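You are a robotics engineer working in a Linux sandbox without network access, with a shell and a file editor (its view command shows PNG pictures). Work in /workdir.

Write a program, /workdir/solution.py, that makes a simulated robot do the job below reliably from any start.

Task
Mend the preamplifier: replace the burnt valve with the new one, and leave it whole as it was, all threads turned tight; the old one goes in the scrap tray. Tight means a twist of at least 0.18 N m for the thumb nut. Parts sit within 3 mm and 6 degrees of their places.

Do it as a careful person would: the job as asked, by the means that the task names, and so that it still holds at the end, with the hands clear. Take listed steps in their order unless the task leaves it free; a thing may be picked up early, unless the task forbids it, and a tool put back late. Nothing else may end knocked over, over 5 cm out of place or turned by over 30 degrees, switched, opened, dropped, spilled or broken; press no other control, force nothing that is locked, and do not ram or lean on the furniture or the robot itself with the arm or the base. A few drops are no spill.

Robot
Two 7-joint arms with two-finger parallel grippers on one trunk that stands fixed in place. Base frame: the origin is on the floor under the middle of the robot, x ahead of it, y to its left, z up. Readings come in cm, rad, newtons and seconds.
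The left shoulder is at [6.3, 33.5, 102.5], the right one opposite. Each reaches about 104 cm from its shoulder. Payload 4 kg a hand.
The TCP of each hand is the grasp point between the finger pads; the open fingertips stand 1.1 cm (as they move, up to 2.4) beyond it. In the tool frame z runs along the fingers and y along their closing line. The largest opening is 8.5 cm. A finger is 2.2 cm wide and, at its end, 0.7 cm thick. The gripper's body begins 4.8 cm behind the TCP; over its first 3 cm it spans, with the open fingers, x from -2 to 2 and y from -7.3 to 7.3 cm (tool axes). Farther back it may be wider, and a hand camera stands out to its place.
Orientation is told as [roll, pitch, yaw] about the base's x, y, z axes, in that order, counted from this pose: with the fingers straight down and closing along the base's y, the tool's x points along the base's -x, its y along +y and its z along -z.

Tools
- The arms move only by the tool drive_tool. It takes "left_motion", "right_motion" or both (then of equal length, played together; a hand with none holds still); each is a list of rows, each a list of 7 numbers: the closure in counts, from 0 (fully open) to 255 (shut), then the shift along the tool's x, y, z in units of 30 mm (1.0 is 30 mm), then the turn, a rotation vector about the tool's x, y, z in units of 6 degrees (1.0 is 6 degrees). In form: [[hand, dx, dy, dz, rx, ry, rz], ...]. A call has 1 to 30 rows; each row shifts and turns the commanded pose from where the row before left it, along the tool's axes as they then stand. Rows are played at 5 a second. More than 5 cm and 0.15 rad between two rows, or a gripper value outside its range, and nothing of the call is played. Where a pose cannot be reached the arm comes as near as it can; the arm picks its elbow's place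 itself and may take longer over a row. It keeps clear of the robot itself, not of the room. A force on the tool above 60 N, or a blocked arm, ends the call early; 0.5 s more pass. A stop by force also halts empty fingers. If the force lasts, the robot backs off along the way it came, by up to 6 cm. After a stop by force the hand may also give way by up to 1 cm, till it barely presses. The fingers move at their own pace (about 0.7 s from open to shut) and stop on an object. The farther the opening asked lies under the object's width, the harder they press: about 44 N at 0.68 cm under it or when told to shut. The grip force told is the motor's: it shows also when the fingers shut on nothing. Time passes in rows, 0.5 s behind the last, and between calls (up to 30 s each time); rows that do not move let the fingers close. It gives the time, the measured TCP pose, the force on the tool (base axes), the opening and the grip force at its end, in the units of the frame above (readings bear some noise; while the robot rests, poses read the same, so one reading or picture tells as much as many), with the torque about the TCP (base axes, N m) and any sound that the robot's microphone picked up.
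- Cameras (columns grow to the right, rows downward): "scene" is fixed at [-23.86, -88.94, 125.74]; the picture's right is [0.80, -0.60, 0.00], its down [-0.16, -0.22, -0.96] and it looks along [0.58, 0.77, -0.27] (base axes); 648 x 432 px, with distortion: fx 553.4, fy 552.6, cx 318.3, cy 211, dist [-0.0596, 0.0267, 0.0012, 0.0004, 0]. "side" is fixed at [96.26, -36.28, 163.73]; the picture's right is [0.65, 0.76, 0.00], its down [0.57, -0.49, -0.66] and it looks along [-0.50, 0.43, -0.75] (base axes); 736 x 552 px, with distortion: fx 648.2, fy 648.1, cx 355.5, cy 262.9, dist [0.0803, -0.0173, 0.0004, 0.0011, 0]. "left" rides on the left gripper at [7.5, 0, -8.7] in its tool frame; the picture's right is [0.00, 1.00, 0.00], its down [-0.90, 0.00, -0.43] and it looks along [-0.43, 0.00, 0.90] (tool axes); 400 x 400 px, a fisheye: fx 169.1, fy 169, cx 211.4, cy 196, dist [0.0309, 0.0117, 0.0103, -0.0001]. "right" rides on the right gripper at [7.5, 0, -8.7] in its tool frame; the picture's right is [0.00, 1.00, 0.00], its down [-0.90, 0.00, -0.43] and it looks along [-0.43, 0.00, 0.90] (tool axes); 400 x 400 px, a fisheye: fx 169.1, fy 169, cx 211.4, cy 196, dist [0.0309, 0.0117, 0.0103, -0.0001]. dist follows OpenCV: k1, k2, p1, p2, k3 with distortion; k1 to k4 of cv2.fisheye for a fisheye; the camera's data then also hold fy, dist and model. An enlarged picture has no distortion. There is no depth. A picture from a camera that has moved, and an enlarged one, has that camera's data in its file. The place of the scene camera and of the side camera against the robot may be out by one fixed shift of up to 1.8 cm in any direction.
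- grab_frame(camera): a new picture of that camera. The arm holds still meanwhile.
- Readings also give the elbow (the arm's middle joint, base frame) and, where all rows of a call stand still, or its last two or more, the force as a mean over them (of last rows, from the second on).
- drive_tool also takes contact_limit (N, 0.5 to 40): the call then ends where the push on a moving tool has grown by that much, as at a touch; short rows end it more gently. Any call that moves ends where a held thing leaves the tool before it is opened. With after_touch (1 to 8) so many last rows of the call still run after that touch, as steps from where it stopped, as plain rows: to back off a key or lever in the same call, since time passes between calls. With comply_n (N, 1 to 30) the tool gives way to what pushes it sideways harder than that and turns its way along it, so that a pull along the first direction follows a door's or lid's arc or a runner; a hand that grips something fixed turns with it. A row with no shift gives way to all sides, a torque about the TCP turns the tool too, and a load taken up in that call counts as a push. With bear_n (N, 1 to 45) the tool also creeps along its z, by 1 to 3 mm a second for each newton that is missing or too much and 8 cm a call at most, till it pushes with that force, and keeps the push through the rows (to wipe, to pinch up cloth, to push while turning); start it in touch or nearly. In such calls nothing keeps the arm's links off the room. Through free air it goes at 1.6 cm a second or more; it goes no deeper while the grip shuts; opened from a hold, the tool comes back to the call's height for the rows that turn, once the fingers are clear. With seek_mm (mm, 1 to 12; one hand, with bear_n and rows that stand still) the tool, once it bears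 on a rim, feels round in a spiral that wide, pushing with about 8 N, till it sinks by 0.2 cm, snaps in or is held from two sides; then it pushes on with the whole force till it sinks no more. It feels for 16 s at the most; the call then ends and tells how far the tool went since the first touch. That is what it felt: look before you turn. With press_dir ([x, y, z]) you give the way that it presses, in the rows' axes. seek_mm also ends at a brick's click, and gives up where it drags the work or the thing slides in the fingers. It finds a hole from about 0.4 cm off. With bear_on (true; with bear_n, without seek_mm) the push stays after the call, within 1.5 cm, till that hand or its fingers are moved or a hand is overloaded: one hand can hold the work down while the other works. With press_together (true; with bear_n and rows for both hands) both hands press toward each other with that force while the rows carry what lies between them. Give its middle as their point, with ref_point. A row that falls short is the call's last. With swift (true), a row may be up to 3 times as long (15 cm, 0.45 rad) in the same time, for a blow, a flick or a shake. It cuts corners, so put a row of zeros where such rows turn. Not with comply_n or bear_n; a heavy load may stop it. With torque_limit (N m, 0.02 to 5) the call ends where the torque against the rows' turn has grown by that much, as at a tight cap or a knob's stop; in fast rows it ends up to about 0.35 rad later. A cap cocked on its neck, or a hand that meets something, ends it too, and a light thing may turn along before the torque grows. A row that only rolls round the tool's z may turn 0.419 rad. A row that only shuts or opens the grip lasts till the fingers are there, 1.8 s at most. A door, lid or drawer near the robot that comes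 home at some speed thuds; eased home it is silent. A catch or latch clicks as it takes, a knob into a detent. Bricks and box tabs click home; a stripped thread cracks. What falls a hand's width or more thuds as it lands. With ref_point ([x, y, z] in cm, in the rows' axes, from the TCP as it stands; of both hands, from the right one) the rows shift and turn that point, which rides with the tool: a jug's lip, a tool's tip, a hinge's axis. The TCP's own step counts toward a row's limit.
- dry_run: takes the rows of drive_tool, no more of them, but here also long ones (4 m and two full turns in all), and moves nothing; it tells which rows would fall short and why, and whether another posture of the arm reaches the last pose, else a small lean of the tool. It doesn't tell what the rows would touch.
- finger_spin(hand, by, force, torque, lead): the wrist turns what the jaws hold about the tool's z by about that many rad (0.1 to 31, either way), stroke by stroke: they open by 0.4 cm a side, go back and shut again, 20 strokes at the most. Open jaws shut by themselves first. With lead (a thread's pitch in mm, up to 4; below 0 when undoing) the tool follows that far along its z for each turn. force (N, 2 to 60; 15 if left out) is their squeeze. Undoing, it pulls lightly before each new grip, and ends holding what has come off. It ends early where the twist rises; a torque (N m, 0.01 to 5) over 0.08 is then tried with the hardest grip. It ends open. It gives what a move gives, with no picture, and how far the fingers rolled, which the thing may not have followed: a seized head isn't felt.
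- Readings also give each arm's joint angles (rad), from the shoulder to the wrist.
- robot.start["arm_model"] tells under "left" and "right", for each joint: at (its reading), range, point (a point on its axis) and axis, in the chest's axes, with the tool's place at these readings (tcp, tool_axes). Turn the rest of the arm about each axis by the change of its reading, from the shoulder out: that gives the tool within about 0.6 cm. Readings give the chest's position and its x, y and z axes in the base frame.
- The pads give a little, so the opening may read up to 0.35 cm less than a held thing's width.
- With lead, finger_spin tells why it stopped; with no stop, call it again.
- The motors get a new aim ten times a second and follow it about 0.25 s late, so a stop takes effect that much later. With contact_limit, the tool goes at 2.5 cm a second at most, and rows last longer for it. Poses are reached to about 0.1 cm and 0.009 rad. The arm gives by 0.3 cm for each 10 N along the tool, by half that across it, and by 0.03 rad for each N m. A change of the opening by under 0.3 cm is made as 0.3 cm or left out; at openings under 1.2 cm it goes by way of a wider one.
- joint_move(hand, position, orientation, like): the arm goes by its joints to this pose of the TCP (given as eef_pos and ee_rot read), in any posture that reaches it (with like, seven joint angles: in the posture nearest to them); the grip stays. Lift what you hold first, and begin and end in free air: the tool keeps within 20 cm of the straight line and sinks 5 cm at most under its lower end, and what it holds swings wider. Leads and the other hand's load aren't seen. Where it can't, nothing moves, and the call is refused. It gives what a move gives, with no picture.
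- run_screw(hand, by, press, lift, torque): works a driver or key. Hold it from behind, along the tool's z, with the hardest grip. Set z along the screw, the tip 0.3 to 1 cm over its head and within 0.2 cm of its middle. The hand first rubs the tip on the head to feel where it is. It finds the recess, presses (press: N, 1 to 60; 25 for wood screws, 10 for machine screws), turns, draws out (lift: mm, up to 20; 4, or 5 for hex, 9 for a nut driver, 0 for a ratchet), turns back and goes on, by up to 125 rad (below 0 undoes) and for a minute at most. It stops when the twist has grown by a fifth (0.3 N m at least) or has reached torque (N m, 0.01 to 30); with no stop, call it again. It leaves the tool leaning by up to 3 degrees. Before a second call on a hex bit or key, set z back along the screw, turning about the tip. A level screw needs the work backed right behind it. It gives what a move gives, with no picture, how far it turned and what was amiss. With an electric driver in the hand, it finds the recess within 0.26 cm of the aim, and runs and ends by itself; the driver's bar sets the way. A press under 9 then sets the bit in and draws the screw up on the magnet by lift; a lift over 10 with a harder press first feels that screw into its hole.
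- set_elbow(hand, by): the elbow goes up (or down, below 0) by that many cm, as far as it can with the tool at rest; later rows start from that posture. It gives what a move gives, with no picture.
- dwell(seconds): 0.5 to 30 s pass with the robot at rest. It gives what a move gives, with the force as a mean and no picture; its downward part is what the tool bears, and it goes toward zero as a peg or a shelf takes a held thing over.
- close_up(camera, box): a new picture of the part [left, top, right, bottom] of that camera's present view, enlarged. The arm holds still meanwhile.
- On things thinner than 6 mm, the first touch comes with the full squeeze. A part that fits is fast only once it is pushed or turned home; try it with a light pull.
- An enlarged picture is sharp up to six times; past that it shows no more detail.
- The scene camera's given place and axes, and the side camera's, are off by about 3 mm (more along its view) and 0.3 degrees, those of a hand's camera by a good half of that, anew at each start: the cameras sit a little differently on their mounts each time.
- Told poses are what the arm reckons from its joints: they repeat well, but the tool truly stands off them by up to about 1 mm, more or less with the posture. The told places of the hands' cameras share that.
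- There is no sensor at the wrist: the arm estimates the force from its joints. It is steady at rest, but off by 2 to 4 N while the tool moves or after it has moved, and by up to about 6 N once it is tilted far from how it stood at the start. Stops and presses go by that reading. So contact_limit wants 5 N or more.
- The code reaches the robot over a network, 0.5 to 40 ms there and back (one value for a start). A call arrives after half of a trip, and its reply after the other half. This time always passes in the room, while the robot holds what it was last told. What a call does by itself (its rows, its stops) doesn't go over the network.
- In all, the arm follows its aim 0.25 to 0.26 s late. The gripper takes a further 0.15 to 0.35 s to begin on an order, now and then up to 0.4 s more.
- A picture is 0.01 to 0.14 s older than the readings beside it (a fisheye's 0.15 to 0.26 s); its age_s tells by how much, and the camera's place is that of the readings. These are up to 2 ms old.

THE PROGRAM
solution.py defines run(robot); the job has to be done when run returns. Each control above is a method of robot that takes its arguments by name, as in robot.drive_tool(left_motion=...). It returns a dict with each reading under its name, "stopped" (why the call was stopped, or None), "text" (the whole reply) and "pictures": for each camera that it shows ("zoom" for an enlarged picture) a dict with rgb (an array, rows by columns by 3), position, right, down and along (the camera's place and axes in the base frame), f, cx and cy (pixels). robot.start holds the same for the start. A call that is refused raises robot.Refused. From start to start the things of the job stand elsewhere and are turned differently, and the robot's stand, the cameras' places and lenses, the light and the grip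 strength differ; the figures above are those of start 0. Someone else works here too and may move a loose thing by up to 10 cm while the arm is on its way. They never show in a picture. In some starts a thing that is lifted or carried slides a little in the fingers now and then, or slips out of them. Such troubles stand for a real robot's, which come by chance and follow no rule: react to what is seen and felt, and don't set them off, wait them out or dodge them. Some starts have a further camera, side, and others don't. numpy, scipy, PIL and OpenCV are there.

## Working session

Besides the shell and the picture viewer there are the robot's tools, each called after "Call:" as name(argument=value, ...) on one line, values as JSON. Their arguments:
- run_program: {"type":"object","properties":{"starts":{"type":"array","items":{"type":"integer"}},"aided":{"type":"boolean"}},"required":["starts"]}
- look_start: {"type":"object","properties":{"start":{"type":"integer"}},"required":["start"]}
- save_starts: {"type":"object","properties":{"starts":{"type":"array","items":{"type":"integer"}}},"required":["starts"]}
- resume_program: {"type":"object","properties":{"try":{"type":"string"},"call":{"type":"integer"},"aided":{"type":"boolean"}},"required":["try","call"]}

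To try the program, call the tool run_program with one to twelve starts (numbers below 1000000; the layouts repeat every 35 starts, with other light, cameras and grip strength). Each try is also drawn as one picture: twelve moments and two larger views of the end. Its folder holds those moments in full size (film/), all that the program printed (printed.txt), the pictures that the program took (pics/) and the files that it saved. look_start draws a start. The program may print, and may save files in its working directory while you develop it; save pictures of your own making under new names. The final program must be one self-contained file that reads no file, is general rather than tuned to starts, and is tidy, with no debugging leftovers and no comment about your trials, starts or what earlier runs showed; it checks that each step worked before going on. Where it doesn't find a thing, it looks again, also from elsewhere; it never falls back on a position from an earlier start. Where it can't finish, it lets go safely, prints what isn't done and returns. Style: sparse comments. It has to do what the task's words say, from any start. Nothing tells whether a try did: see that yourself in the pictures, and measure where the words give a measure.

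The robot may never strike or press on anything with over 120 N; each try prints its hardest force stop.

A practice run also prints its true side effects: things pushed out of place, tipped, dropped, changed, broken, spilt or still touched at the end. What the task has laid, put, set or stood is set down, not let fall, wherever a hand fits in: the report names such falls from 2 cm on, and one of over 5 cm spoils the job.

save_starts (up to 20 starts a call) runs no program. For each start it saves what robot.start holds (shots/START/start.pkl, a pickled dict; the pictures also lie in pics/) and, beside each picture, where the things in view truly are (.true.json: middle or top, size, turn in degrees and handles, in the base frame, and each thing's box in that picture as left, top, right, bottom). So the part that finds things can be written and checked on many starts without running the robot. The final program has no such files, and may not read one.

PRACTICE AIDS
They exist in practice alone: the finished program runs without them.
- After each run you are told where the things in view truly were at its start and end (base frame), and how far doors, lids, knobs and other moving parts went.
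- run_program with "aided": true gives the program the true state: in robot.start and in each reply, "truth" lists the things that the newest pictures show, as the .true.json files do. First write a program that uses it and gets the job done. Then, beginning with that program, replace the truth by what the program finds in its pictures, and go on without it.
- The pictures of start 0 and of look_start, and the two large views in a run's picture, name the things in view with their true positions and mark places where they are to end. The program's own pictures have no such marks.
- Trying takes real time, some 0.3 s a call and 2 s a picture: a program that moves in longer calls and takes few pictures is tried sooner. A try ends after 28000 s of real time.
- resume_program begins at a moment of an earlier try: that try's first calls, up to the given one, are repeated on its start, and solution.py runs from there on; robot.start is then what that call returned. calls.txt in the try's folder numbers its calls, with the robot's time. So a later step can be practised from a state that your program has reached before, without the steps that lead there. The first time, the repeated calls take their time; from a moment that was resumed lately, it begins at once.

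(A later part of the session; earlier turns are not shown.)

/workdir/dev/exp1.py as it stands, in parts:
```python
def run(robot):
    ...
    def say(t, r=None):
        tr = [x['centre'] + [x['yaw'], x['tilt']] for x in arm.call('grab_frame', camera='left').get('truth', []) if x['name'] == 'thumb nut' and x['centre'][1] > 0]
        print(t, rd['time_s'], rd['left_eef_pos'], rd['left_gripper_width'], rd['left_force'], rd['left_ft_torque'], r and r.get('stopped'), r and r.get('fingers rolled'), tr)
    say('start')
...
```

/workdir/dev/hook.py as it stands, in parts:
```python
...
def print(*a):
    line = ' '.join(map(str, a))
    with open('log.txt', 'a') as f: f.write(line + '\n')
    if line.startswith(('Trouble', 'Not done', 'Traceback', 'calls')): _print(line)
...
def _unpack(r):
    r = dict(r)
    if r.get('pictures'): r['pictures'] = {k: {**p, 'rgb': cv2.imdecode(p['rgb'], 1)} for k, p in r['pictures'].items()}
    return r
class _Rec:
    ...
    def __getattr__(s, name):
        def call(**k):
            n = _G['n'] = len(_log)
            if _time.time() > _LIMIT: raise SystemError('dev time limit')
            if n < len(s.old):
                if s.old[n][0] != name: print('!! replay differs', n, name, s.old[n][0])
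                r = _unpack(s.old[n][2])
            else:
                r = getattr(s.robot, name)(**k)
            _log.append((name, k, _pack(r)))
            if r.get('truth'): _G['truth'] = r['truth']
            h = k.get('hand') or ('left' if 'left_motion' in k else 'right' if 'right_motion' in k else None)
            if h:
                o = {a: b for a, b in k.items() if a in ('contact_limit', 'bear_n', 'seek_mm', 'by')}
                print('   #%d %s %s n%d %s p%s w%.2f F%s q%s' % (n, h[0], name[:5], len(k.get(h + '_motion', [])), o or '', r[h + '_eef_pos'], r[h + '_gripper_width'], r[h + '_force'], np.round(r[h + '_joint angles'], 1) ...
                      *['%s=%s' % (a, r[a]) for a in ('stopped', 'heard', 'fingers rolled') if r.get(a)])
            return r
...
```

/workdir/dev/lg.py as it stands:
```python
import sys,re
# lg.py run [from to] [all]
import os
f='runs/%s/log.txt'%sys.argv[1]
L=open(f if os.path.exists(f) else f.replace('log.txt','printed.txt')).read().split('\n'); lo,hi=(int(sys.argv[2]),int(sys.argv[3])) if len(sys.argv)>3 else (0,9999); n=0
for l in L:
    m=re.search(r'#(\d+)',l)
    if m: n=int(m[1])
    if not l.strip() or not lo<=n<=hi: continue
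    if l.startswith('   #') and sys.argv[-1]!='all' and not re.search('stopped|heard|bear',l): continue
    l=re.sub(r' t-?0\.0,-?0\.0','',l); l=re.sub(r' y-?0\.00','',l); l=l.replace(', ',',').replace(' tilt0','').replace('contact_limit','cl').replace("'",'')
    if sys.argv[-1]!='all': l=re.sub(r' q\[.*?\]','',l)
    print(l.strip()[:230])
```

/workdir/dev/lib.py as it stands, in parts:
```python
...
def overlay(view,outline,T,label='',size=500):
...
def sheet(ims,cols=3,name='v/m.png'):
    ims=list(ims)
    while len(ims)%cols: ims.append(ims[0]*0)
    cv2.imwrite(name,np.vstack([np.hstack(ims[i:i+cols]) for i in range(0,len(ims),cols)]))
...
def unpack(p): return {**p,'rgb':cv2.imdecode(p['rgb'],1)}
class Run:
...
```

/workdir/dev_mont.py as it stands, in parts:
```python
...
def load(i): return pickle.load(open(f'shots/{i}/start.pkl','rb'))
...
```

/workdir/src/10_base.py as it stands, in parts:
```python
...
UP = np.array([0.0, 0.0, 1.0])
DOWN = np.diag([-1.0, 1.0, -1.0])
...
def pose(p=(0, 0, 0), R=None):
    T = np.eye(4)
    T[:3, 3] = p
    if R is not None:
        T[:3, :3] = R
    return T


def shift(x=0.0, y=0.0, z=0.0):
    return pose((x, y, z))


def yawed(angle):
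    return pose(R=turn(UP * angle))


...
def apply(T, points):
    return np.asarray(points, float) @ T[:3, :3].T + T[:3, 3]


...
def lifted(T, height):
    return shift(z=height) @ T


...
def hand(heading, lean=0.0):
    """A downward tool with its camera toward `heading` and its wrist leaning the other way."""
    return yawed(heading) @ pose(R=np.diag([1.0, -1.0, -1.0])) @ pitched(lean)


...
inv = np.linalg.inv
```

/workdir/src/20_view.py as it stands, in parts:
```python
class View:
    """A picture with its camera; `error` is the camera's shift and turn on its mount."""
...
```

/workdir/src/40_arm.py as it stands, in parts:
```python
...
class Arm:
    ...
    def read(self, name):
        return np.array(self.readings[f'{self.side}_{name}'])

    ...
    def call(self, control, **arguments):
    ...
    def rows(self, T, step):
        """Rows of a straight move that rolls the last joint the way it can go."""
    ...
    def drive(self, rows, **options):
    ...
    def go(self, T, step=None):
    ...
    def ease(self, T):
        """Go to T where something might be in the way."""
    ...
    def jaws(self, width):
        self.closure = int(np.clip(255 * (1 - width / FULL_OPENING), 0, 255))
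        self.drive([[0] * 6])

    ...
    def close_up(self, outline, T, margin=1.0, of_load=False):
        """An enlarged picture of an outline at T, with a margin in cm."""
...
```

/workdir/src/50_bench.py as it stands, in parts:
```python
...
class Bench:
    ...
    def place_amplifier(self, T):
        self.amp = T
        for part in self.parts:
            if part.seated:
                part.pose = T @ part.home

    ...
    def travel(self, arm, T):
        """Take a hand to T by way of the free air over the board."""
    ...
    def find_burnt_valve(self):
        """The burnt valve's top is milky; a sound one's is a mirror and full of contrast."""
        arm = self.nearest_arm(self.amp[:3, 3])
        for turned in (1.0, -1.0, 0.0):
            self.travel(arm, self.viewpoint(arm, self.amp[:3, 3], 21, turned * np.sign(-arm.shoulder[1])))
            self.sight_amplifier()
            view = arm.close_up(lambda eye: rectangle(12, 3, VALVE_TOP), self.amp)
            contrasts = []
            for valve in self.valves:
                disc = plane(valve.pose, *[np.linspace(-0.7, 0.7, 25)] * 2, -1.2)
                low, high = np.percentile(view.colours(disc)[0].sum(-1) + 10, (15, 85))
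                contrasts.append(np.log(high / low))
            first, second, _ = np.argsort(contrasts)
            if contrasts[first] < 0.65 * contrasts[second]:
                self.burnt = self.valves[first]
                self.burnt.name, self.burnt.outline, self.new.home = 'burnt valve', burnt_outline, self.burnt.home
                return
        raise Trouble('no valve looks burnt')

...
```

```bash
cd /workdir && cat > dev/tr.py <<'E'
# tr.py RUN NAME from to : truth track of a thing in the amplifier's frame
exec(open('dev/lib.py').read())
r=Run(sys.argv[1]); last=None
c=[t for t in r.log[0][2]['truth'] if t['name']=='preamplifier chassis'][0]
A=shift(*c['centre'][:2],c['foot_top_z'][0])@yawed(np.radians(c['yaw']))@shift(y=-1.9)
for n in range(int(sys.argv[3]),min(int(sys.argv[4]),len(r.log))):
    ts=[t for t in r.log[n][2].get('truth') or [] if t['name']==sys.argv[2] and 'centre' in t]
    s=' | '.join('%s yaw%d tilt%d z%s'%(np.round(apply(inv(A),t['centre']),1).tolist(),t['yaw']-c['yaw'],t['tilt'],np.round(np.array(t['foot_top_z'])-A[2,3],1).tolist()) for t in ts)
    if s and s!=last: print(n,s); last=s
E
python dev/tr.py 021_start9 "thumb nut" 185 240;  python dev/lg.py 021_start9 190 240 | cut -c1-200; echo; python dev/tr.py 021_start13 "thumb nut" 155 200; echo; python dev/tr.py 021_start8 "thumb nut" 550 600; echo;  python dev/tr.py 021_start11 "thumb nut" 630 660; echo; python dev/tr.py 021_start4 "clamp bar" 430 520; grep -E "#55[3-9]|#57[3-9]|#58[0-3]" runs/021_start8/log.txt | cut -c1-200| sed 's/ q\[[^]]*\]//'
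```

```text
185 [-19.3, 1.1, 0.8] yaw198 tilt0 z[0.0, 1.6] | [8.2, 0.0, 14.2] yaw258 tilt0 z[13.4, 15.0]
187 [-19.3, 1.1, 0.8] yaw198 tilt0 z[0.0, 1.6] | [8.3, 0.0, 14.9] yaw-73 tilt0 z[14.0, 15.7]
188 [-19.3, 1.1, 0.8] yaw198 tilt0 z[0.0, 1.6] | [8.3, 0.0, 14.8] yaw-73 tilt0 z[14.0, 15.6]
189 [-19.3, 1.1, 0.8] yaw198 tilt0 z[0.0, 1.6] | [8.3, 0.0, 17.9] yaw-73 tilt0 z[17.1, 18.7]
190 [-19.3, 1.1, 0.8] yaw198 tilt0 z[0.0, 1.6] | [-13.7, -2.3, 0.8] yaw-67 tilt180 z[0.0, 1.6]
213 [-19.3, 1.1, 0.8] yaw198 tilt1 z[0.0, 1.6] | [-13.7, -2.3, 0.8] yaw-67 tilt180 z[0.0, 1.6]
214 [-19.3, 1.1, 3.8] yaw198 tilt0 z[3.0, 4.6] | [-13.7, -2.3, 0.8] yaw-67 tilt180 z[0.0, 1.6]
215 [-19.2, 1.1, 16.9] yaw198 tilt0 z[16.1, 17.8] | [-13.7, -2.3, 0.8] yaw-67 tilt180 z[0.0, 1.6]
216 [-28.4, 1.0, 16.9] yaw138 tilt1 z[16.1, 17.7] | [-13.7, -2.3, 0.8] yaw-67 tilt180 z[0.0, 1.6]
217 [-28.3, 1.0, 17.0] yaw138 tilt0 z[16.2, 17.8] | [-13.7, -2.3, 0.8] yaw-67 tilt180 z[0.0, 1.6]
220 [-28.2, 1.0, 2.3] yaw138 tilt2 z[1.5, 3.2] | [-13.7, -2.3, 0.8] yaw-67 tilt180 z[0.0, 1.6]
221 [-28.2, 1.0, 2.3] yaw138 tilt1 z[1.5, 3.1] | [-13.7, -2.3, 0.8] yaw-67 tilt180 z[0.0, 1.6]
222 [-28.2, 1.0, 2.3] yaw138 tilt1 z[1.4, 3.1] | [-13.7, -2.3, 0.8] yaw-67 tilt180 z[0.0, 1.6]
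224 [-28.4, 0.9, 2.3] yaw138 tilt2 z[1.5, 3.2] | [-13.7, -2.3, 0.8] yaw-67 tilt180 z[0.0, 1.6]
225 [-28.2, 1.0, 2.3] yaw138 tilt2 z[1.4, 3.2] | [-13.7, -2.3, 0.8] yaw-67 tilt180 z[0.0, 1.6]
226 [-28.2, 1.0, 2.4] yaw138 tilt2 z[1.5, 3.3] | [-13.7, -2.3, 0.8] yaw-67 tilt180 z[0.0, 1.6]
227 [-28.4, 1.0, 2.3] yaw138 tilt2 z[1.4, 3.2] | [-13.7, -2.3, 0.8] yaw-67 tilt180 z[0.0, 1.6]
228 [-28.3, 1.0, 0.8] yaw138 tilt2 z[-0.1, 1.7] | [-13.7, -2.3, 0.8] yaw-67 tilt180 z[0.0, 1.6]
229 [-28.3, 1.1, 0.8] yaw138 tilt0 z[0.0, 1.6] | [-13.7, -2.3, 0.8] yaw-67 tilt180 z[0.0, 1.6]
#190 l drive n28  p[59.04,21.64,96.04] w0.00 F[-0.8,-0.5,-1.3] stopped=stopped in row 21 (left hand): the held thing left the tool; the commanded pose is now the measured one heard=thud
Trouble: the right nut left the fingers.
fit #197 sight:locate [59.51,22.62,78.57] y62.05 share [0.97,0.23,0.22] moved [1.09,0.05,0.14] | thumb nut err[0.01,-0.08,0.07]
LOC #197 right nut False [59.51,22.63,78.43] y62.05 by [0.47,0.99,0.0] thumb nut err[0.01,-0.07,-0.07]
fit #203 sight:locate [59.45,22.64,78.57] y-27.95 share [0.97,0.97,0.35] moved [-0.06,-0.02,0.14] | thumb nut err[-0.05,-0.06,0.07]
fit #208 sight:locate [59.51,22.67,78.54] y-27.95 share [0.86,0.86,0.48] moved [0.04,0.05,0.11] | thumb nut err[0.01,-0.03,0.04]
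LOC #208 right nut True [59.48,22.68,78.43] y-27.95 by [-0.04,0.06,0.0] thumb nut err[-0.02,-0.02,-0.07]
fit #219 sight_load [59.09,31.74,94.66] y-88.22 t-0.3,-1.7 share [0.75,0.75,0.75] moved [0.0,-0.01,-0.03] t-1.8,0.0 | thumb nut err[-0.01,0.04,-0.04]
fit #223 sight_load [59.08,31.7,79.85] y-88.10 t-0.2,-1.1 share [0.82,0.82,0.71] moved [-0.0,0.02,0.04] t-0.8,0.0 | thumb nut err[-0.02,0.1,-0.15] tilt1
#228 l drive n11 {cl: 6.0} p[59.13,31.81,79.5] w2.59 F[0.2,0.0,1.6] stopped=stopped in row 10 (left hand): the force on the tool changed by as much as was asked; the commanded pose now lies on the row
fit #232 sight:set_down [59.12,31.73,78.48] y-88.12 share [0.91,0.91,0.38] moved [0.06,-0.0,0.05] | thumb nut err[-0.08,0.03,-0.02]
Done: take off the right nut.
fit #238 sight:locate [59.12,3.25,89.76] y-88.07 share [0.91,0.91,0.55] moved [-0.05,0.04,-0.02] y-0.12 | valve cage err[0.02,-0.05,-0.04]

155 [-19.4, 1.1, 0.8] yaw-79 tilt0 z[0.0, 1.6] | [8.2, -0.0, 14.2] yaw146 tilt0 z[13.4, 15.0]
157 [-19.4, 1.1, 0.8] yaw-79 tilt0 z[0.0, 1.6] | [8.2, -0.0, 14.8] yaw56 tilt0 z[14.0, 15.7]
159 [-19.4, 1.1, 0.8] yaw-79 tilt0 z[0.0, 1.6] | [8.2, -0.0, 17.5] yaw57 tilt0 z[16.7, 18.3]
160 [-19.4, 1.1, 0.8] yaw-79 tilt0 z[0.0, 1.6] | [-5.4, 2.1, 14.1] yaw-7 tilt90 z[12.4, 15.8]

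550 [-8.2, -0.2, 14.3] yaw26 tilt0 z[13.5, 15.1] | [8.2, -0.1, 13.7] yaw1 tilt0 z[12.9, 14.5]
553 [-8.1, -0.2, 14.9] yaw-89 tilt1 z[14.0, 15.7] | [8.2, -0.1, 13.7] yaw1 tilt0 z[12.9, 14.5]
554 [-8.1, -0.2, 14.8] yaw-89 tilt1 z[14.0, 15.7] | [8.2, -0.1, 13.7] yaw1 tilt0 z[12.9, 14.5]
555 [-8.2, -0.2, 17.9] yaw-89 tilt1 z[17.0, 18.7] | [8.2, -0.1, 13.7] yaw1 tilt0 z[12.9, 14.5]
556 [-18.5, 0.9, 0.8] yaw94 tilt0 z[0.0, 1.6] | [8.2, -0.1, 13.7] yaw1 tilt0 z[12.9, 14.5]
579 [-18.5, 0.8, 0.8] yaw93 tilt0 z[0.0, 1.6] | [8.2, -0.1, 13.7] yaw1 tilt0 z[12.9, 14.5]
580 [-18.4, 0.8, 3.8] yaw93 tilt0 z[3.0, 4.6] | [8.2, -0.1, 13.7] yaw1 tilt0 z[12.9, 14.5]
581 [-18.4, 0.9, 0.8] yaw76 tilt0 z[0.0, 1.6] | [8.2, -0.1, 13.7] yaw1 tilt0 z[12.9, 14.5]
599 [-18.4, 0.9, 0.8] yaw82 tilt0 z[0.0, 1.6] | [8.2, -0.1, 13.7] yaw1 tilt0 z[12.9, 14.5]

630 [-8.2, -0.0, 13.7] yaw99 tilt0 z[12.9, 14.5] | [-28.5, 1.0, 0.8] yaw56 tilt0 z[0.0, 1.6]
639 [-8.2, -0.0, 13.7] yaw99 tilt0 z[12.9, 14.5] | [-28.5, 0.9, 0.8] yaw56 tilt1 z[0.0, 1.6]
640 [-8.2, -0.0, 13.7] yaw99 tilt0 z[12.9, 14.5] | [-28.2, 0.2, 0.8] yaw65 tilt0 z[0.0, 1.6]

437 [-24.1, 7.6, 0.4] yaw0 tilt0 z[0.0, 0.8]
450 [-24.1, 7.7, 0.4] yaw0 tilt0 z[0.0, 0.8]
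451 [-24.1, 7.7, 3.4] yaw0 tilt0 z[3.0, 3.8]
452 [-24.1, 7.6, 0.4] yaw0 tilt0 z[0.0, 0.8]
472 [-24.1, 7.6, 3.3] yaw0 tilt0 z[2.9, 3.7]
473 [-24.2, 7.7, 0.4] yaw0 tilt0 z[0.0, 0.8]
492 [-24.2, 7.8, 0.4] yaw0 tilt0 z[0.0, 0.8]
513 [-24.2, 7.9, 0.4] yaw0 tilt0 z[0.0, 0.8]
514 [-24.3, 7.8, 3.4] yaw0 tilt0 z[3.0, 3.8]
515 [-24.2, 7.8, 16.6] yaw0 tilt0 z[16.2, 17.0]
516 [-7.7, -8.9, 16.5] yaw0 tilt0 z[16.1, 17.0]
517 [-7.7, -9.0, 16.6] yaw0 tilt0 z[16.1, 17.0]
518 [-7.7, -9.0, 16.5] yaw0 tilt0 z[16.1, 17.0]
   #553 l finge n0 {'by': -31} p[60.55, 9.24, 93.88] w2.40 F[-1.4, -0.3, -0.6] stopped=it has come off its thread and is still held fingers rolled=-10.647
   #554 l drive n1  p[60.54, 9.25, 93.86] w2.40 F[-1.6, -0.4, -0.8]
   #555 l drive n8  p[60.58, 9.33, 96.89] w2.40 F[-0.1, -1.1, 0.4]
   #556 l drive n24  p[62.2, 20.55, 96.09] w0.00 F[-0.8, -1.1, -0.4] stopped=stopped in row 24 (left hand): the held thing left the tool; the commanded pose is no
   #558 l drive n1  p[62.21, 20.57, 96.1] w4.45 F[-0.8, -1.0, -0.7]
   #559 l drive n3  p[55.69, 24.5, 95.46] w4.45 F[-0.5, -1.1, 0.7]
   #573 l drive n1  p[61.94, 19.65, 82.32] w4.45 F[-1.8, -1.5, 0.0]
   #574 l drive n6 {'contact_limit': 8.0} p[61.87, 19.57, 79.73] w4.45 F[-1.7, -0.5, -0.7]
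   #575 l drive n1  p[61.86, 19.56, 79.71] w4.45 F[-1.9, -0.4, -0.7]
   #576 l drive n1  p[61.93, 19.68, 79.74] w4.45 F[-0.9, -0.6, -0.9]
   #577 l drive n1  p[61.92, 19.67, 79.74] w4.45 F[-0.5, -0.6, -0.9]
   #578 l drive n1  p[61.89, 19.55, 79.77] w4.45 F[-1.7, 0.8, -0.6]
   #579 l drive n1  p[61.9, 19.55, 79.78] w2.52 F[-1.7, 0.9, 0.1]
   #580 l drive n8  p[61.88, 19.54, 82.8] w2.52 F[-0.9, -0.2, -1.4]
   #581 l drive n7  p[61.86, 19.59, 92.28] w0.00 F[-2.2, -0.4, -1.4] stopped=stopped in row 6 (left hand): the held thing left the tool; the commanded pose is now
   #583 l drive n1  p[61.87, 19.59, 92.27] w4.40 F[-0.9, -1.0, -0.6]
```

View /workdir/runs/021_start13/film.png

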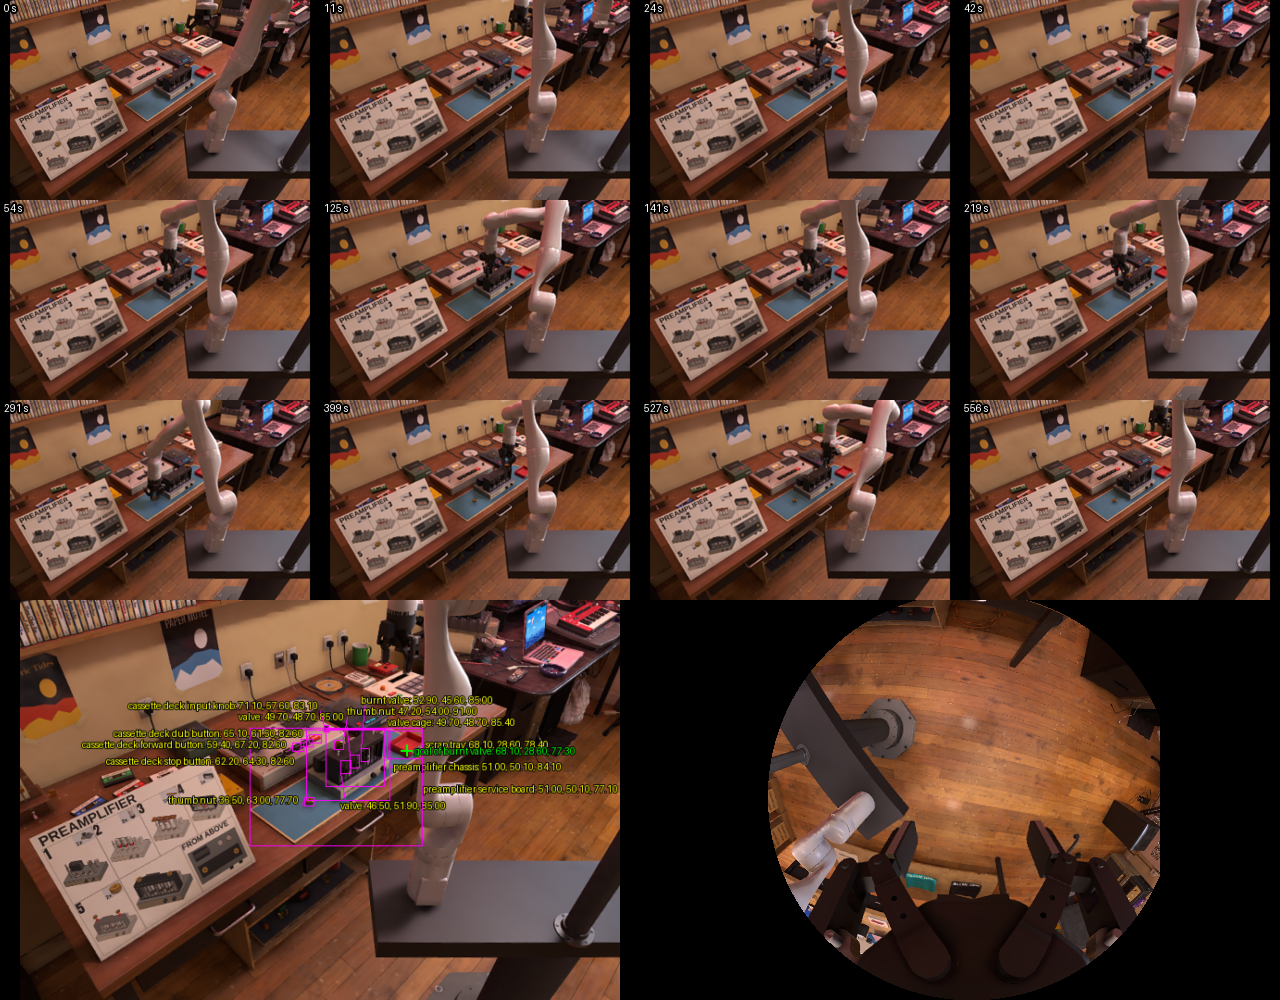

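```bash
cd /workdir && cat > dev/slips.py <<'E'
# slips.py BATCHGLOB : true motion of the load in the tool's frame
exec(open('dev/lib.py').read())
for d in sorted(sum([glob.glob('runs/'+g) for g in sys.argv[1:]],[])):
    r=Run(d[5:]); out=[]; held=None; total=0
    for n,(c,k,rep) in enumerate(r.log):
        h='left' if 'left_motion' in k else 'right' if 'right_motion' in k else None
        if not h: continue
        cl=k[h+'_motion'][-1][0]
        if cl<255:
            if held: total+=rep['time_s']-held[2]
            held=None; continue
        T=pose(rep[h+'_eef_pos'],Rotation.from_euler('xyz',rep[h+'_ee_rot']).as_matrix()@DOWN)
        ts=[t for t in rep.get('truth') or [] if 'centre' in t and t['name'] in ('thumb nut','valve','burnt valve','clamp bar','valve cage')]
        if held is None:
            w=rep[h+'_gripper_width']; names=['thumb nut'] if w<2.65 else ['valve','burnt valve'] if w<3.1 else ['clamp bar'] if w<4 else ['valve cage']
            ts=[t for t in ts if t['name'] in names]
            if not ts: continue
            t=min(ts,key=lambda t:np.linalg.norm(t['centre'][:2]-T[:2,3])); held=[t['name'],apply(inv(T),t['centre']),rep['time_s'],t['tilt']]; continue
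        ts=[t for t in ts if t['name']==held[0]]
        if not ts: continue
        t=min(ts,key=lambda t:np.linalg.norm(apply(inv(T),t['centre'])-held[1])); p=apply(inv(T),t['centre'])
        if np.linalg.norm(p-held[1])>0.33:
            out.append('%d %s +%.0fs %s%s'%(n,held[0].split()[-1],rep['time_s']-held[2],'DROP' if rep[h+'_gripper_width']<2.35 else np.round(p-held[1],1).tolist(),' t%d'%t['tilt'] if t['tilt']>2 else '')); held[1]=p
    print(d[5:],'held %.0fs'%total,'; '.join(out).replace(', ',','))
E
python dev/slips.py '020*' '021*'
```

```text
020_start0 held 247s 
020_start12 held 254s 224 cage +16s [0.1,0.0,0.6] t5
020_start18 held 253s 230 cage +8s [-0.1,0.0,0.7]; 459 cage +4s [0.0,-0.0,0.5]
020_start25 held 253s 
020_start3 held 261s 
020_start32 held 269s 
021_start1 held 0s 
021_start10 held 256s 
021_start11 held 256s 477 cage +4s [-0.0,-0.0,0.3]; 640 nut +2s DROP
021_start13 held 33s 160 nut +5s DROP t90
021_start14 held 258s 
021_start2 held 258s 457 cage +6s [-0.0,-0.1,0.4]
021_start4 held 272s 274 cage +4s [0.1,0.0,0.7]; 452 bar +4s DROP; 473 bar +4s DROP; 493 bar +2s DROP
021_start5 held 254s 
021_start6 held 261s 123 nut +2s [0.0,0.1,1.1] t4; 406 bar +4s [-0.0,-0.0,0.4]
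021_start7 held 336s 
021_start8 held 274s 556 nut +7s DROP; 581 nut +4s DROP; 676 nut +9s [-0.0,0.1,0.3]
021_start9 held 205s 190 nut +7s DROP; 278 cage +41s [0.3,0.1,-0.1]; 294 cage +62s [0.3,-0.0,-0.1] t4; 325 cage +103s [0.4,0.0,-0.2] t4
```

```bash
cd /workdir && cat > dev/exp0.py <<'E'
import pickle
def setup(robot, name, side):
    st = pickle.load(open('/workdir/runs/%s/log.pkl' % name, 'rb'))[0][2]
    rd = dict(st); rd['pictures'] = {k: {**p, 'rgb': cv2.imdecode(p['rgb'], 1)} for k, p in st['pictures'].items()}
    arm = Arm(robot, rd, side); rd.update({k: v for k, v in robot.start.items() if k != 'pictures'})
    def say(t, r=None, name='thumb nut'):
        ts = [x for x in rd.get('truth', []) if x['name'] == name and 'centre' in x]
        x = min(ts, key=lambda x: np.linalg.norm(x['centre'] - arm.pose[:3, 3])) if ts else None
        print(t, rd['time_s'], np.round(arm.pose[:3, 3], 1).tolist(), rd[side + '_gripper_width'], rd[side + '_grip_force'], (r and r.get('stopped') or '')[:60], x and (np.round(apply(inv(arm.pose), x['centre']), 2).tolist(), x['yaw'], x['tilt']))
    return arm, rd, say
E
cat > dev/exp1.py <<'E'
def run(robot):
    arm, rd, say = setup(robot, '021_start9', 'left'); arm.closure = 255
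    say('start')
    for k in range(8):
        say('dwell', arm.call('dwell', seconds=1.5))
    T = arm.pose
    for k in range(10):
        say('move', arm.drive(arm.rows(shift(y=2.5 * (k + 1)) @ T @ yawed(-0.2 * (k + 1)), 1.0)))
        if arm.width < 1: break
E
cat > exp.sh <<'E'
#!/bin/bash
cd /workdir; cat src/10_base.py src/20_view.py src/30_shapes.py src/35_fit.py src/40_arm.py dev/exp0.py dev/exp1.py > solution.py; python -m py_compile solution.py
E
chmod +x exp.sh; ./exp.sh
```

```text
(no output)
```

Call:
resume_program(try="021_start9", call=189, aided=true)

```text
start 9: the program ran to its end; ended at 628 s after 19 calls; force stops 0; side effects: none; picture: runs/024_start9/film.png
truly, at the start (base frame, cm): preamplifier chassis middle [61.0, 3.4, 84.1], turned -88.0 degrees; valve cage middle [59.1, 3.3, 85.4], turned -88.0 degrees; valve middle [58.9, 7.8, 85.0], turned -88.0 degrees; valve middle [59.1, 3.3, 85.0], turned -88.0 degrees; valve middle [66.2, -14.0, 80.9], turned -88.0 degrees; thumb nut middle [58.8, 11.5, 90.6], turned -88.0 degrees; thumb nut middle [59.4, -4.9, 90.6], turned -88.0 degrees; burnt valve middle [59.3, -1.2, 85.0], turned -88.0 degrees; scrap tray top [58.5, -24.0, 77.3], turned -88.0 degrees; preamplifier service board middle [61.0, 3.4, 77.1], turned -88.0 degrees
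truly, at the end (base frame, cm): preamplifier chassis middle [61.0, 3.4, 84.1], turned -88.0 degrees; valve cage middle [59.1, 3.3, 85.4], turned -88.0 degrees; valve middle [58.9, 7.8, 85.0], turned -88.0 degrees; valve middle [59.1, 3.3, 85.0], turned -88.0 degrees; valve middle [66.2, -13.9, 80.9], turned -88.0 degrees; thumb nut middle [59.5, 22.7, 77.7], turned 110.0 degrees; thumb nut middle [59.8, 17.3, 77.7], turned -23.0 degrees; burnt valve middle [59.3, -1.2, 85.0], turned -88.0 degrees; scrap tray top [58.5, -23.9, 77.3], turned -88.0 degrees; cassette deck rewind button middle [79.5, 13.5, 82.6], slid to -0.0 (shut 0.0, open 0.2); preamplifier service board middle [61.0, 3.4, 77.1], turned -88.0 degrees; cassette deck power switch middle [80.9, 21.0, 83.5], turned to 0.0 degrees (shut 0.0, open 50.0); cassette deck play button middle [79.5, 9.5, 82.6], slid to -0.0 (shut 0.0, open 0.2); cassette deck forward button middle [79.5, 5.5, 82.6], slid to -0.0 (shut 0.0, open 0.2); cassette deck stop button middle [79.5, 1.5, 82.6], slid to -0.0 (shut 0.0, open 0.2); cassette deck dub button middle [79.5, -2.5, 82.6], slid to -0.0 (shut 0.0, open 0.2)
truly, parts that move: cassette deck forward button slides from 0 (shut) to 2 (open) mm: -0 at the start, -0 to -0 on the way, -0 at the end; cassette deck play button slides from 0 (shut) to 2 (open) mm: -0 at the start, -0 to -0 on the way, -0 at the end; cassette deck stop button slides from 0 (shut) to 2 (open) mm: -0 at the start, -0 to -0 on the way, -0 at the end; cassette deck rewind button slides from 0 (shut) to 2 (open) mm: -0 at the start, -0 to -0 on the way, -0 at the end; cassette deck dub button slides from 0 (shut) to 2 (open) mm: -0 at the start, -0 to -0 on the way, -0 at the end; cassette deck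 input knob turns from 0 (shut) to 270 (open) degrees: 162 at the start, 162 to 162 on the way, 162 at the end; cassette deck power switch turns from 0 (shut) to 50 (open) degrees: 0 at the start, 0 to 0 on the way, 0 at the end; cable tester test button slides from 0 (shut) to 2 (open) mm: -0 at the start, -0 to -0 on the way, -0 at the end
start 592.7 [59.4, -4.9, 96.7] 2.41 42.9  ([-0.07, -0.03, 1.91], -161.0, 0)
dwell 594.8 [59.3, -4.9, 96.7] 2.41 42.5  ([-0.09, -0.01, 1.97], -161.0, 0)
dwell 596.8 [59.3, -4.9, 96.7] 2.41 42.7  ([-0.09, -0.01, 1.96], -161.0, 0)
dwell 598.9 [59.3, -4.9, 96.7] 2.41 42.4  ([-0.09, -0.01, 1.96], -161.0, 0)
dwell 600.9 [59.3, -4.9, 96.7] 2.41 42.7  ([-0.09, -0.01, 1.96], -161.0, 0)
dwell 602.9 [59.3, -4.9, 96.7] 2.41 43.0  ([-0.09, -0.01, 1.96], -161.0, 0)
dwell 605.0 [59.3, -4.9, 96.7] 2.41 42.9  ([-0.09, -0.01, 1.96], -161.0, 0)
dwell 607.0 [59.3, -4.9, 96.7] 2.41 42.9  ([-0.09, -0.01, 1.96], -161.0, 0)
dwell 609.0 [59.3, -4.9, 96.7] 2.41 42.4  ([-0.08, -0.0, 1.96], -161.0, 0)
move 610.1 [59.4, -2.4, 96.7] 2.41 42.8  ([-0.07, -0.05, 1.94], -150.0, 0)
move 611.3 [59.3, 0.1, 96.5] 2.41 42.7  ([-0.09, 0.01, 1.94], -138.0, 0)
move 612.4 [59.4, 2.4, 96.7] 2.41 42.8  ([-0.05, -0.01, 1.92], -127.0, 0)
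move 613.5 [59.3, 5.1, 96.7] 2.41 43.0  ([-0.07, 0.03, 1.97], -116.0, 0)
move 614.9 [59.2, 7.8, 96.6] 2.41 42.6  ([-0.09, -0.03, 1.92], -104.0, 0)
move 615.6 [59.2, 7.8, 96.6] 2.41 42.5  ([-0.09, -0.02, 1.91], -104.0, 0)
move 625.2 [59.4, 12.6, 96.6] 2.41 43.6  ([-0.05, -0.02, 1.97], -81.0, 0)
move 626.4 [59.3, 15.0, 96.7] 2.41 42.5  ([-0.05, 0.04, 1.92], -70.0, 0)
move 627.5 [59.4, 17.6, 96.7] 2.27 1.1  ([0.01, -0.31, 10.01], -41.0, 14)
move 628.0 [59.4, 17.8, 96.6] 0.0 33.1 stopped in row 1 (left hand): the held thing left the tool;  ([0.16, -0.65, 18.93], -23.0, 0)
```

```bash
cd /workdir
cat > dev/exp1.py <<'E'
def run(robot):
    arm, rd, say = setup(robot, '021_start9', 'left'); arm.closure = 0
    arm.jaws(4.4); say('start')
    p = np.array([56.2, 16.9, 77.7]); out = []
    for k, (h, turned, lean, dx) in enumerate(((19, 0.5, 0, 7.5), (12, 1.2, 0, 7.5), (7, 1.2, 0, 5), (5, 1.4, 0, 0), (5, 1.4, 0.4, 0))):
        T = pose(p + UP * h) @ hand(turned + np.pi * 0, lean) @ shift(x=-dx * 0)
        T = shift(*(-dx * T[:2, 0])) @ T
        if k == 0: arm.go(lifted(T, arm.pose[2, 3] - T[2, 3]))
        arm.ease(T)
        for m in ((13, 1.0) if k == 0 else (1.0,)):
            v = arm.close_up(nut_outline, pose(p + 0.8 * UP), m); out.append((v.picture, [t for t in rd.get('truth', []) if t['name'] == 'thumb nut']))
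    pickle.dump(out, open('out.pkl', 'wb'))
E
./exp.sh
```

```text
(no output)
```

Call:
resume_program(try="021_start9", call=192, aided=true)

```text
start 9: the program crashed; ended at 612 s after 10 calls; force stops 0; side effects: valve cage is still touched; picture: runs/025_start9/film.png
truly, at the start (base frame, cm): preamplifier chassis middle [61.0, 3.4, 84.1], turned -88.0 degrees; valve cage middle [59.1, 3.3, 85.4], turned -88.0 degrees; valve middle [58.9, 7.8, 85.0], turned -88.0 degrees; valve middle [59.1, 3.3, 85.0], turned -88.0 degrees; valve middle [66.2, -14.0, 80.9], turned -88.0 degrees; thumb nut middle [58.8, 11.5, 90.6], turned -88.0 degrees; thumb nut middle [59.4, -4.9, 90.6], turned -88.0 degrees; burnt valve middle [59.3, -1.2, 85.0], turned -88.0 degrees; scrap tray top [58.5, -24.0, 77.3], turned -88.0 degrees; preamplifier service board middle [61.0, 3.4, 77.1], turned -88.0 degrees
truly, at the end (base frame, cm): preamplifier chassis middle [61.0, 3.4, 84.1], turned -88.0 degrees; valve cage middle [59.2, 3.3, 85.4], turned -88.0 degrees; valve middle [58.9, 7.8, 85.0], turned -88.0 degrees; valve middle [59.1, 3.3, 85.0], turned -88.0 degrees; valve middle [66.2, -13.9, 80.9], turned -88.0 degrees; thumb nut middle [59.5, 22.7, 77.7], turned 110.0 degrees; thumb nut middle [56.3, 16.9, 77.7], turned -155.0 degrees; burnt valve middle [59.3, -1.2, 85.0], turned -88.0 degrees; scrap tray top [58.5, -23.9, 77.3], turned -88.0 degrees; preamplifier service board middle [61.0, 3.4, 77.1], turned -88.0 degrees; cassette deck play button middle [79.5, 9.5, 82.6], slid to -0.0 (shut 0.0, open 0.2); cassette deck rewind button middle [79.5, 13.5, 82.6], slid to -0.0 (shut 0.0, open 0.2); cassette deck forward button middle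 [79.5, 5.5, 82.6], slid to -0.0 (shut 0.0, open 0.2); cassette deck stop button middle [79.5, 1.5, 82.6], slid to -0.0 (shut 0.0, open 0.2); cassette deck dub button middle [79.5, -2.5, 82.6], slid to -0.0 (shut 0.0, open 0.2); cassette deck power switch middle [80.9, 21.0, 83.5], turned to 0.0 degrees (shut 0.0, open 50.0)
truly, parts that move: cassette deck dub button slides from 0 (shut) to 2 (open) mm: -0 at the start, -0 to -0 on the way, -0 at the end; cassette deck stop button slides from 0 (shut) to 2 (open) mm: -0 at the start, -0 to -0 on the way, -0 at the end; cassette deck input knob turns from 0 (shut) to 270 (open) degrees: 162 at the start, 162 to 162 on the way, 162 at the end; cassette deck forward button slides from 0 (shut) to 2 (open) mm: -0 at the start, -0 to -0 on the way, -0 at the end; cassette deck play button slides from 0 (shut) to 2 (open) mm: -0 at the start, -0 to -0 on the way, -0 at the end; cassette deck power switch turns from 0 (shut) to 50 (open) degrees: 0 at the start, 0 to 0 on the way, 0 at the end; cassette deck rewind button slides from 0 (shut) to 2 (open) mm: -0 at the start, -0 to -0 on the way, -0 at the end; cable tester test button slides from 0 (shut) to 2 (open) mm: -0 at the start, -0 to -0 on the way, -0 at the end
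start 601.1 [59.0, 21.6, 96.1] 4.43 0.1  ([-0.03, -1.21, 18.4], 110.0, 0)
Traceback (most recent call last):
  File "solution.py", line 535, in run
    arm.ease(T)
    ~~~~~~~~^^^
  File "solution.py", line 481, in ease
    raise Trouble(f'something is in the way of the {self.side} hand')
<run_path>.Trouble: something is in the way of the left hand
```

```bash
cd /workdir && cat > dev/exp0.py <<'E'

import pickle, re
def setup_job(robot, name, side):
    """A Job in the state of an earlier try, as far as its calibration goes."""
    class R: pass
    st = _unpack(pickle.load(open('/workdir/runs/%s/log.pkl' % name, 'rb'))[0][2])
    now = robot.start; rec = _Rec(robot); rec.start = st
    job = Job(rec); rd = job.arms[0].readings; rd.update({k: v for k, v in now.items() if k != 'pictures'})
    for l in open('/workdir/runs/%s/log.txt' % name):
        if l.startswith('  CAL'):
            x = [float(v) for v in re.findall(r'-?\d+\.\d*(?:e-?\d+)?', l)]
            arm = job.arms[l.split()[1] == 'right']; arm.error, arm.calibrated = np.array(x[:6]), True
            job.place_amplifier(shift(*x[6:9]) @ yawed(np.radians(x[9])))
    job.board = job.amp
    job.new.pose, job.tray.pose = job.board @ shift(17.5, 6.4, 7.9), job.board @ shift(27.2, -1.6, 3.0)
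    job.arm = job.arms[side == 'right']
    return job, job.arm, rd
def finish():
    _pk.dump(_log, open('log.pkl', 'wb')); _pk.dump(_sheet, open('fits.pkl', 'wb'))
def run(robot):
    try: experiment(robot)
    except Exception: print(_tb.format_exc())
    finish()
E
cat > dev/exp1.py <<'E'
def experiment(robot):
    job, arm, rd = setup_job(robot, '021_start9', 'left')
    arm.jaws(4.4)
    p = np.array([56.2, 16.9, 77.7])
    for k, (h, heading, dx) in enumerate(((19, -1.0, 7.5), (19, 1.0, 7.5), (12, -1.2, 7.5), (7, -1.5, 7))):
        T = pose(p + UP * h) @ hand(heading)
        T = shift(*(-dx * T[:2, 0])) @ T
        job.travel(arm, T)
        for m in ((13, 1.0) if k < 2 else (1.0,)):
            arm.close_up(nut_outline, pose(p + 0.8 * UP), m)
E
cat > exp.sh <<'E'
#!/bin/bash
cd /workdir; cat src/*.py dev/hook.py dev/exp0.py dev/exp1.py > solution.py; python -m py_compile solution.py
E
./exp.sh
```

```text
(no output)
```

Call:
resume_program(try="021_start9", call=192, aided=true)

```text
start 9: the program ran to its end; ended at 627 s after 22 calls; force stops 0; side effects: none; picture: runs/026_start9/film.png
truly, at the start (base frame, cm): preamplifier chassis middle [61.0, 3.4, 84.1], turned -88.0 degrees; valve cage middle [59.1, 3.3, 85.4], turned -88.0 degrees; valve middle [58.9, 7.8, 85.0], turned -88.0 degrees; valve middle [59.1, 3.3, 85.0], turned -88.0 degrees; valve middle [66.2, -14.0, 80.9], turned -88.0 degrees; thumb nut middle [58.8, 11.5, 90.6], turned -88.0 degrees; thumb nut middle [59.4, -4.9, 90.6], turned -88.0 degrees; burnt valve middle [59.3, -1.2, 85.0], turned -88.0 degrees; scrap tray top [58.5, -24.0, 77.3], turned -88.0 degrees; preamplifier service board middle [61.0, 3.4, 77.1], turned -88.0 degrees
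truly, at the end (base frame, cm): preamplifier chassis middle [61.0, 3.4, 84.1], turned -88.0 degrees; valve cage middle [59.1, 3.3, 85.4], turned -88.0 degrees; valve middle [58.9, 7.8, 85.0], turned -88.0 degrees; valve middle [59.1, 3.3, 85.0], turned -88.0 degrees; valve middle [66.2, -13.9, 80.9], turned -88.0 degrees; thumb nut middle [59.5, 22.7, 77.7], turned 110.0 degrees; thumb nut middle [56.3, 16.9, 77.7], turned -155.0 degrees; burnt valve middle [59.3, -1.2, 85.0], turned -88.0 degrees; scrap tray top [58.5, -23.9, 77.3], turned -88.0 degrees; preamplifier service board middle [61.0, 3.4, 77.1], turned -88.0 degrees; cassette deck power switch middle [80.9, 21.0, 83.5], turned to 0.0 degrees (shut 0.0, open 50.0); cassette deck rewind button middle [79.5, 13.5, 82.6], slid to -0.0 (shut 0.0, open 0.2); cassette deck play button middle [79.5, 9.5, 82.6], slid to -0.0 (shut 0.0, open 0.2); cable tester test button middle [79.2, 39.5, 80.7], slid to -0.0 (shut 0.0, open 0.2); cassette deck forward button middle [79.5, 5.5, 82.6], slid to -0.0 (shut 0.0, open 0.2); battery drawer middle [68.2, 2.5, 63.8], slid to 0.0 (shut 0.0, open 33.6)
truly, parts that move: cassette deck dub button slides from 0 (shut) to 2 (open) mm: -0 at the start, -0 to -0 on the way, -0 at the end; cassette deck stop button slides from 0 (shut) to 2 (open) mm: -0 at the start, -0 to -0 on the way, -0 at the end; cassette deck input knob turns from 0 (shut) to 270 (open) degrees: 162 at the start, 162 to 162 on the way, 162 at the end; cassette deck forward button slides from 0 (shut) to 2 (open) mm: -0 at the start, -0 to -0 on the way, -0 at the end; cassette deck play button slides from 0 (shut) to 2 (open) mm: -0 at the start, -0 to -0 on the way, -0 at the end; cassette deck power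 switch turns from 0 (shut) to 50 (open) degrees: 0 at the start, 0 to 0 on the way, 0 at the end; cassette deck rewind button slides from 0 (shut) to 2 (open) mm: -0 at the start, -0 to -0 on the way, -0 at the end; cable tester test button slides from 0 (shut) to 2 (open) mm: -0 at the start, -0 to -0 on the way, -0 at the end
```

```bash
cd /workdir && cat > dev/exp1.py <<'E'
def experiment(robot):
    job, arm, rd = setup_job(robot, '021_start13', 'left')
    arm.jaws(4.4)
    p = np.array([47.2, 54.0, 91.0])
    for k, (h, heading, dx) in enumerate(((8, -0.5, 7.5), (8, 1.0, 7.5), (8, 2.2, 7.5), (6, 2.2, 0), (6, 0.8, 0), (6, -0.8, 0))):
        T = pose(p + UP * h) @ hand(heading)
        T = shift(*(-dx * T[:2, 0])) @ T
        job.travel(arm, T)
        for m in ((13, 1.0) if k < 2 else (1.0,)):
            arm.close_up(nut_outline, pose(p + 0.8 * UP), m)
E
./exp.sh
```

```text
(no output)
```

Call:
resume_program(try="021_start13", call=162, aided=true)

```text
start 13: the program ran to its end; ended at 564 s after 27 calls; force stops 0; side effects: none; picture: runs/027_start13/film.png
truly, at the start (base frame, cm): preamplifier chassis middle [51.0, 50.1, 84.1], turned -44.0 degrees; valve cage middle [49.7, 48.7, 85.4], turned -44.0 degrees; valve middle [46.5, 51.9, 85.0], turned -44.0 degrees; valve middle [49.7, 48.7, 85.0], turned -44.0 degrees; valve middle [66.7, 41.1, 80.9], turned -44.0 degrees; thumb nut middle [43.8, 54.4, 90.6], turned -44.0 degrees; thumb nut middle [55.6, 43.0, 90.6], turned -44.0 degrees; burnt valve middle [52.9, 45.6, 85.0], turned -44.0 degrees; scrap tray top [68.1, 28.6, 77.3], turned -44.0 degrees
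truly, at the end (base frame, cm): preamplifier chassis middle [51.0, 50.1, 84.1], turned -44.0 degrees; clamp bar middle [49.7, 48.7, 89.0], turned -44.0 degrees; valve cage middle [49.7, 48.7, 85.4], turned -44.0 degrees; valve middle [46.5, 51.9, 85.0], turned -44.0 degrees; valve middle [49.7, 48.7, 85.0], turned -44.0 degrees; valve middle [66.7, 41.1, 80.9], turned -44.0 degrees; thumb nut middle [36.5, 63.0, 77.7], turned -123.0 degrees; thumb nut middle [47.2, 54.0, 91.0], turned -51.0 degrees; burnt valve middle [52.9, 45.6, 85.0], turned -44.0 degrees; scrap tray top [68.1, 28.6, 77.3], turned -44.0 degrees; preamplifier service board middle [51.0, 50.1, 77.1], turned -44.0 degrees; cassette deck forward button middle [59.4, 67.2, 82.6], slid to -0.0 (shut 0.0, open 0.2); cassette deck stop button middle [62.2, 64.3, 82.6], slid to -0.0 (shut 0.0, open 0.2); cassette deck play button middle [56.6, 70.0, 82.6], slid to -0.0 (shut 0.0, open 0.2); cassette deck dub button middle [65.1, 61.5, 82.6], slid to -0.0 (shut 0.0, open 0.2); cassette deck rewind button middle [53.7, 72.8, 82.6], slid to -0.0 (shut 0.0, open 0.2)
truly, parts that move: cassette deck dub button slides from 0 (shut) to 2 (open) mm: -0 at the start, -0 to -0 on the way, -0 at the end; cassette deck input knob turns from 0 (shut) to 270 (open) degrees: 162 at the start, 162 to 162 on the way, 162 at the end; cassette deck stop button slides from 0 (shut) to 2 (open) mm: -0 at the start, -0 to -0 on the way, -0 at the end; cassette deck forward button slides from 0 (shut) to 2 (open) mm: -0 at the start, -0 to -0 on the way, -0 at the end; cassette deck play button slides from 0 (shut) to 2 (open) mm: -0 at the start, -0 to -0 on the way, -0 at the end; cassette deck rewind button slides from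 0 (shut) to 2 (open) mm: -0 at the start, -0 to -0 on the way, -0 at the end; cassette deck power switch turns from 0 (shut) to 50 (open) degrees: 0 at the start, 0 to 0 on the way, 0 at the end; battery drawer slides from 0 (shut) to 336 (open) mm: 0 at the start, 0 to 0 on the way, 0 at the end
```

```bash
cd /workdir && cat > /tmp/a.py <<'E'
exec(open('dev/lib.py').read())
ims=[]
for name in ('026_start9','027_start13'):
    r=Run(name)
    for n,(c,k,rep) in enumerate(r.log):
        if c=='close_up':
            v=View(unpack(rep['pictures']['zoom'])); ims.append(overlay(v,None,None,'%s %d'%(name,n),380)); print(name,n,v.rgb.shape,k['box'])
sheet(ims[:12],4); sheet(ims[12:],2,'v/m2.png')
E
python /tmp/a.py
```

```text
026_start9 5 (400, 400, 3) [104, 6, 323, 225]
026_start9 6 (400, 400, 3) [178, 87, 244, 154]
026_start9 10 (400, 400, 3) [99, 6, 319, 226]
026_start9 11 (400, 400, 3) [178, 88, 245, 154]
026_start9 16 (400, 400, 3) [178, 87, 245, 153]
026_start9 22 (400, 400, 3) [178, 93, 245, 160]
027_start13 5 (400, 400, 3) [51, 0, 355, 304]
027_start13 6 (400, 400, 3) [178, 87, 245, 154]
027_start13 10 (400, 400, 3) [54, 0, 358, 304]
027_start13 11 (400, 400, 3) [179, 87, 245, 154]
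027_start13 15 (400, 400, 3) [178, 89, 245, 155]
027_start13 19 (400, 400, 3) [179, 168, 246, 235]
027_start13 23 (400, 400, 3) [178, 167, 244, 234]
027_start13 27 (400, 400, 3) [179, 167, 245, 234]
```

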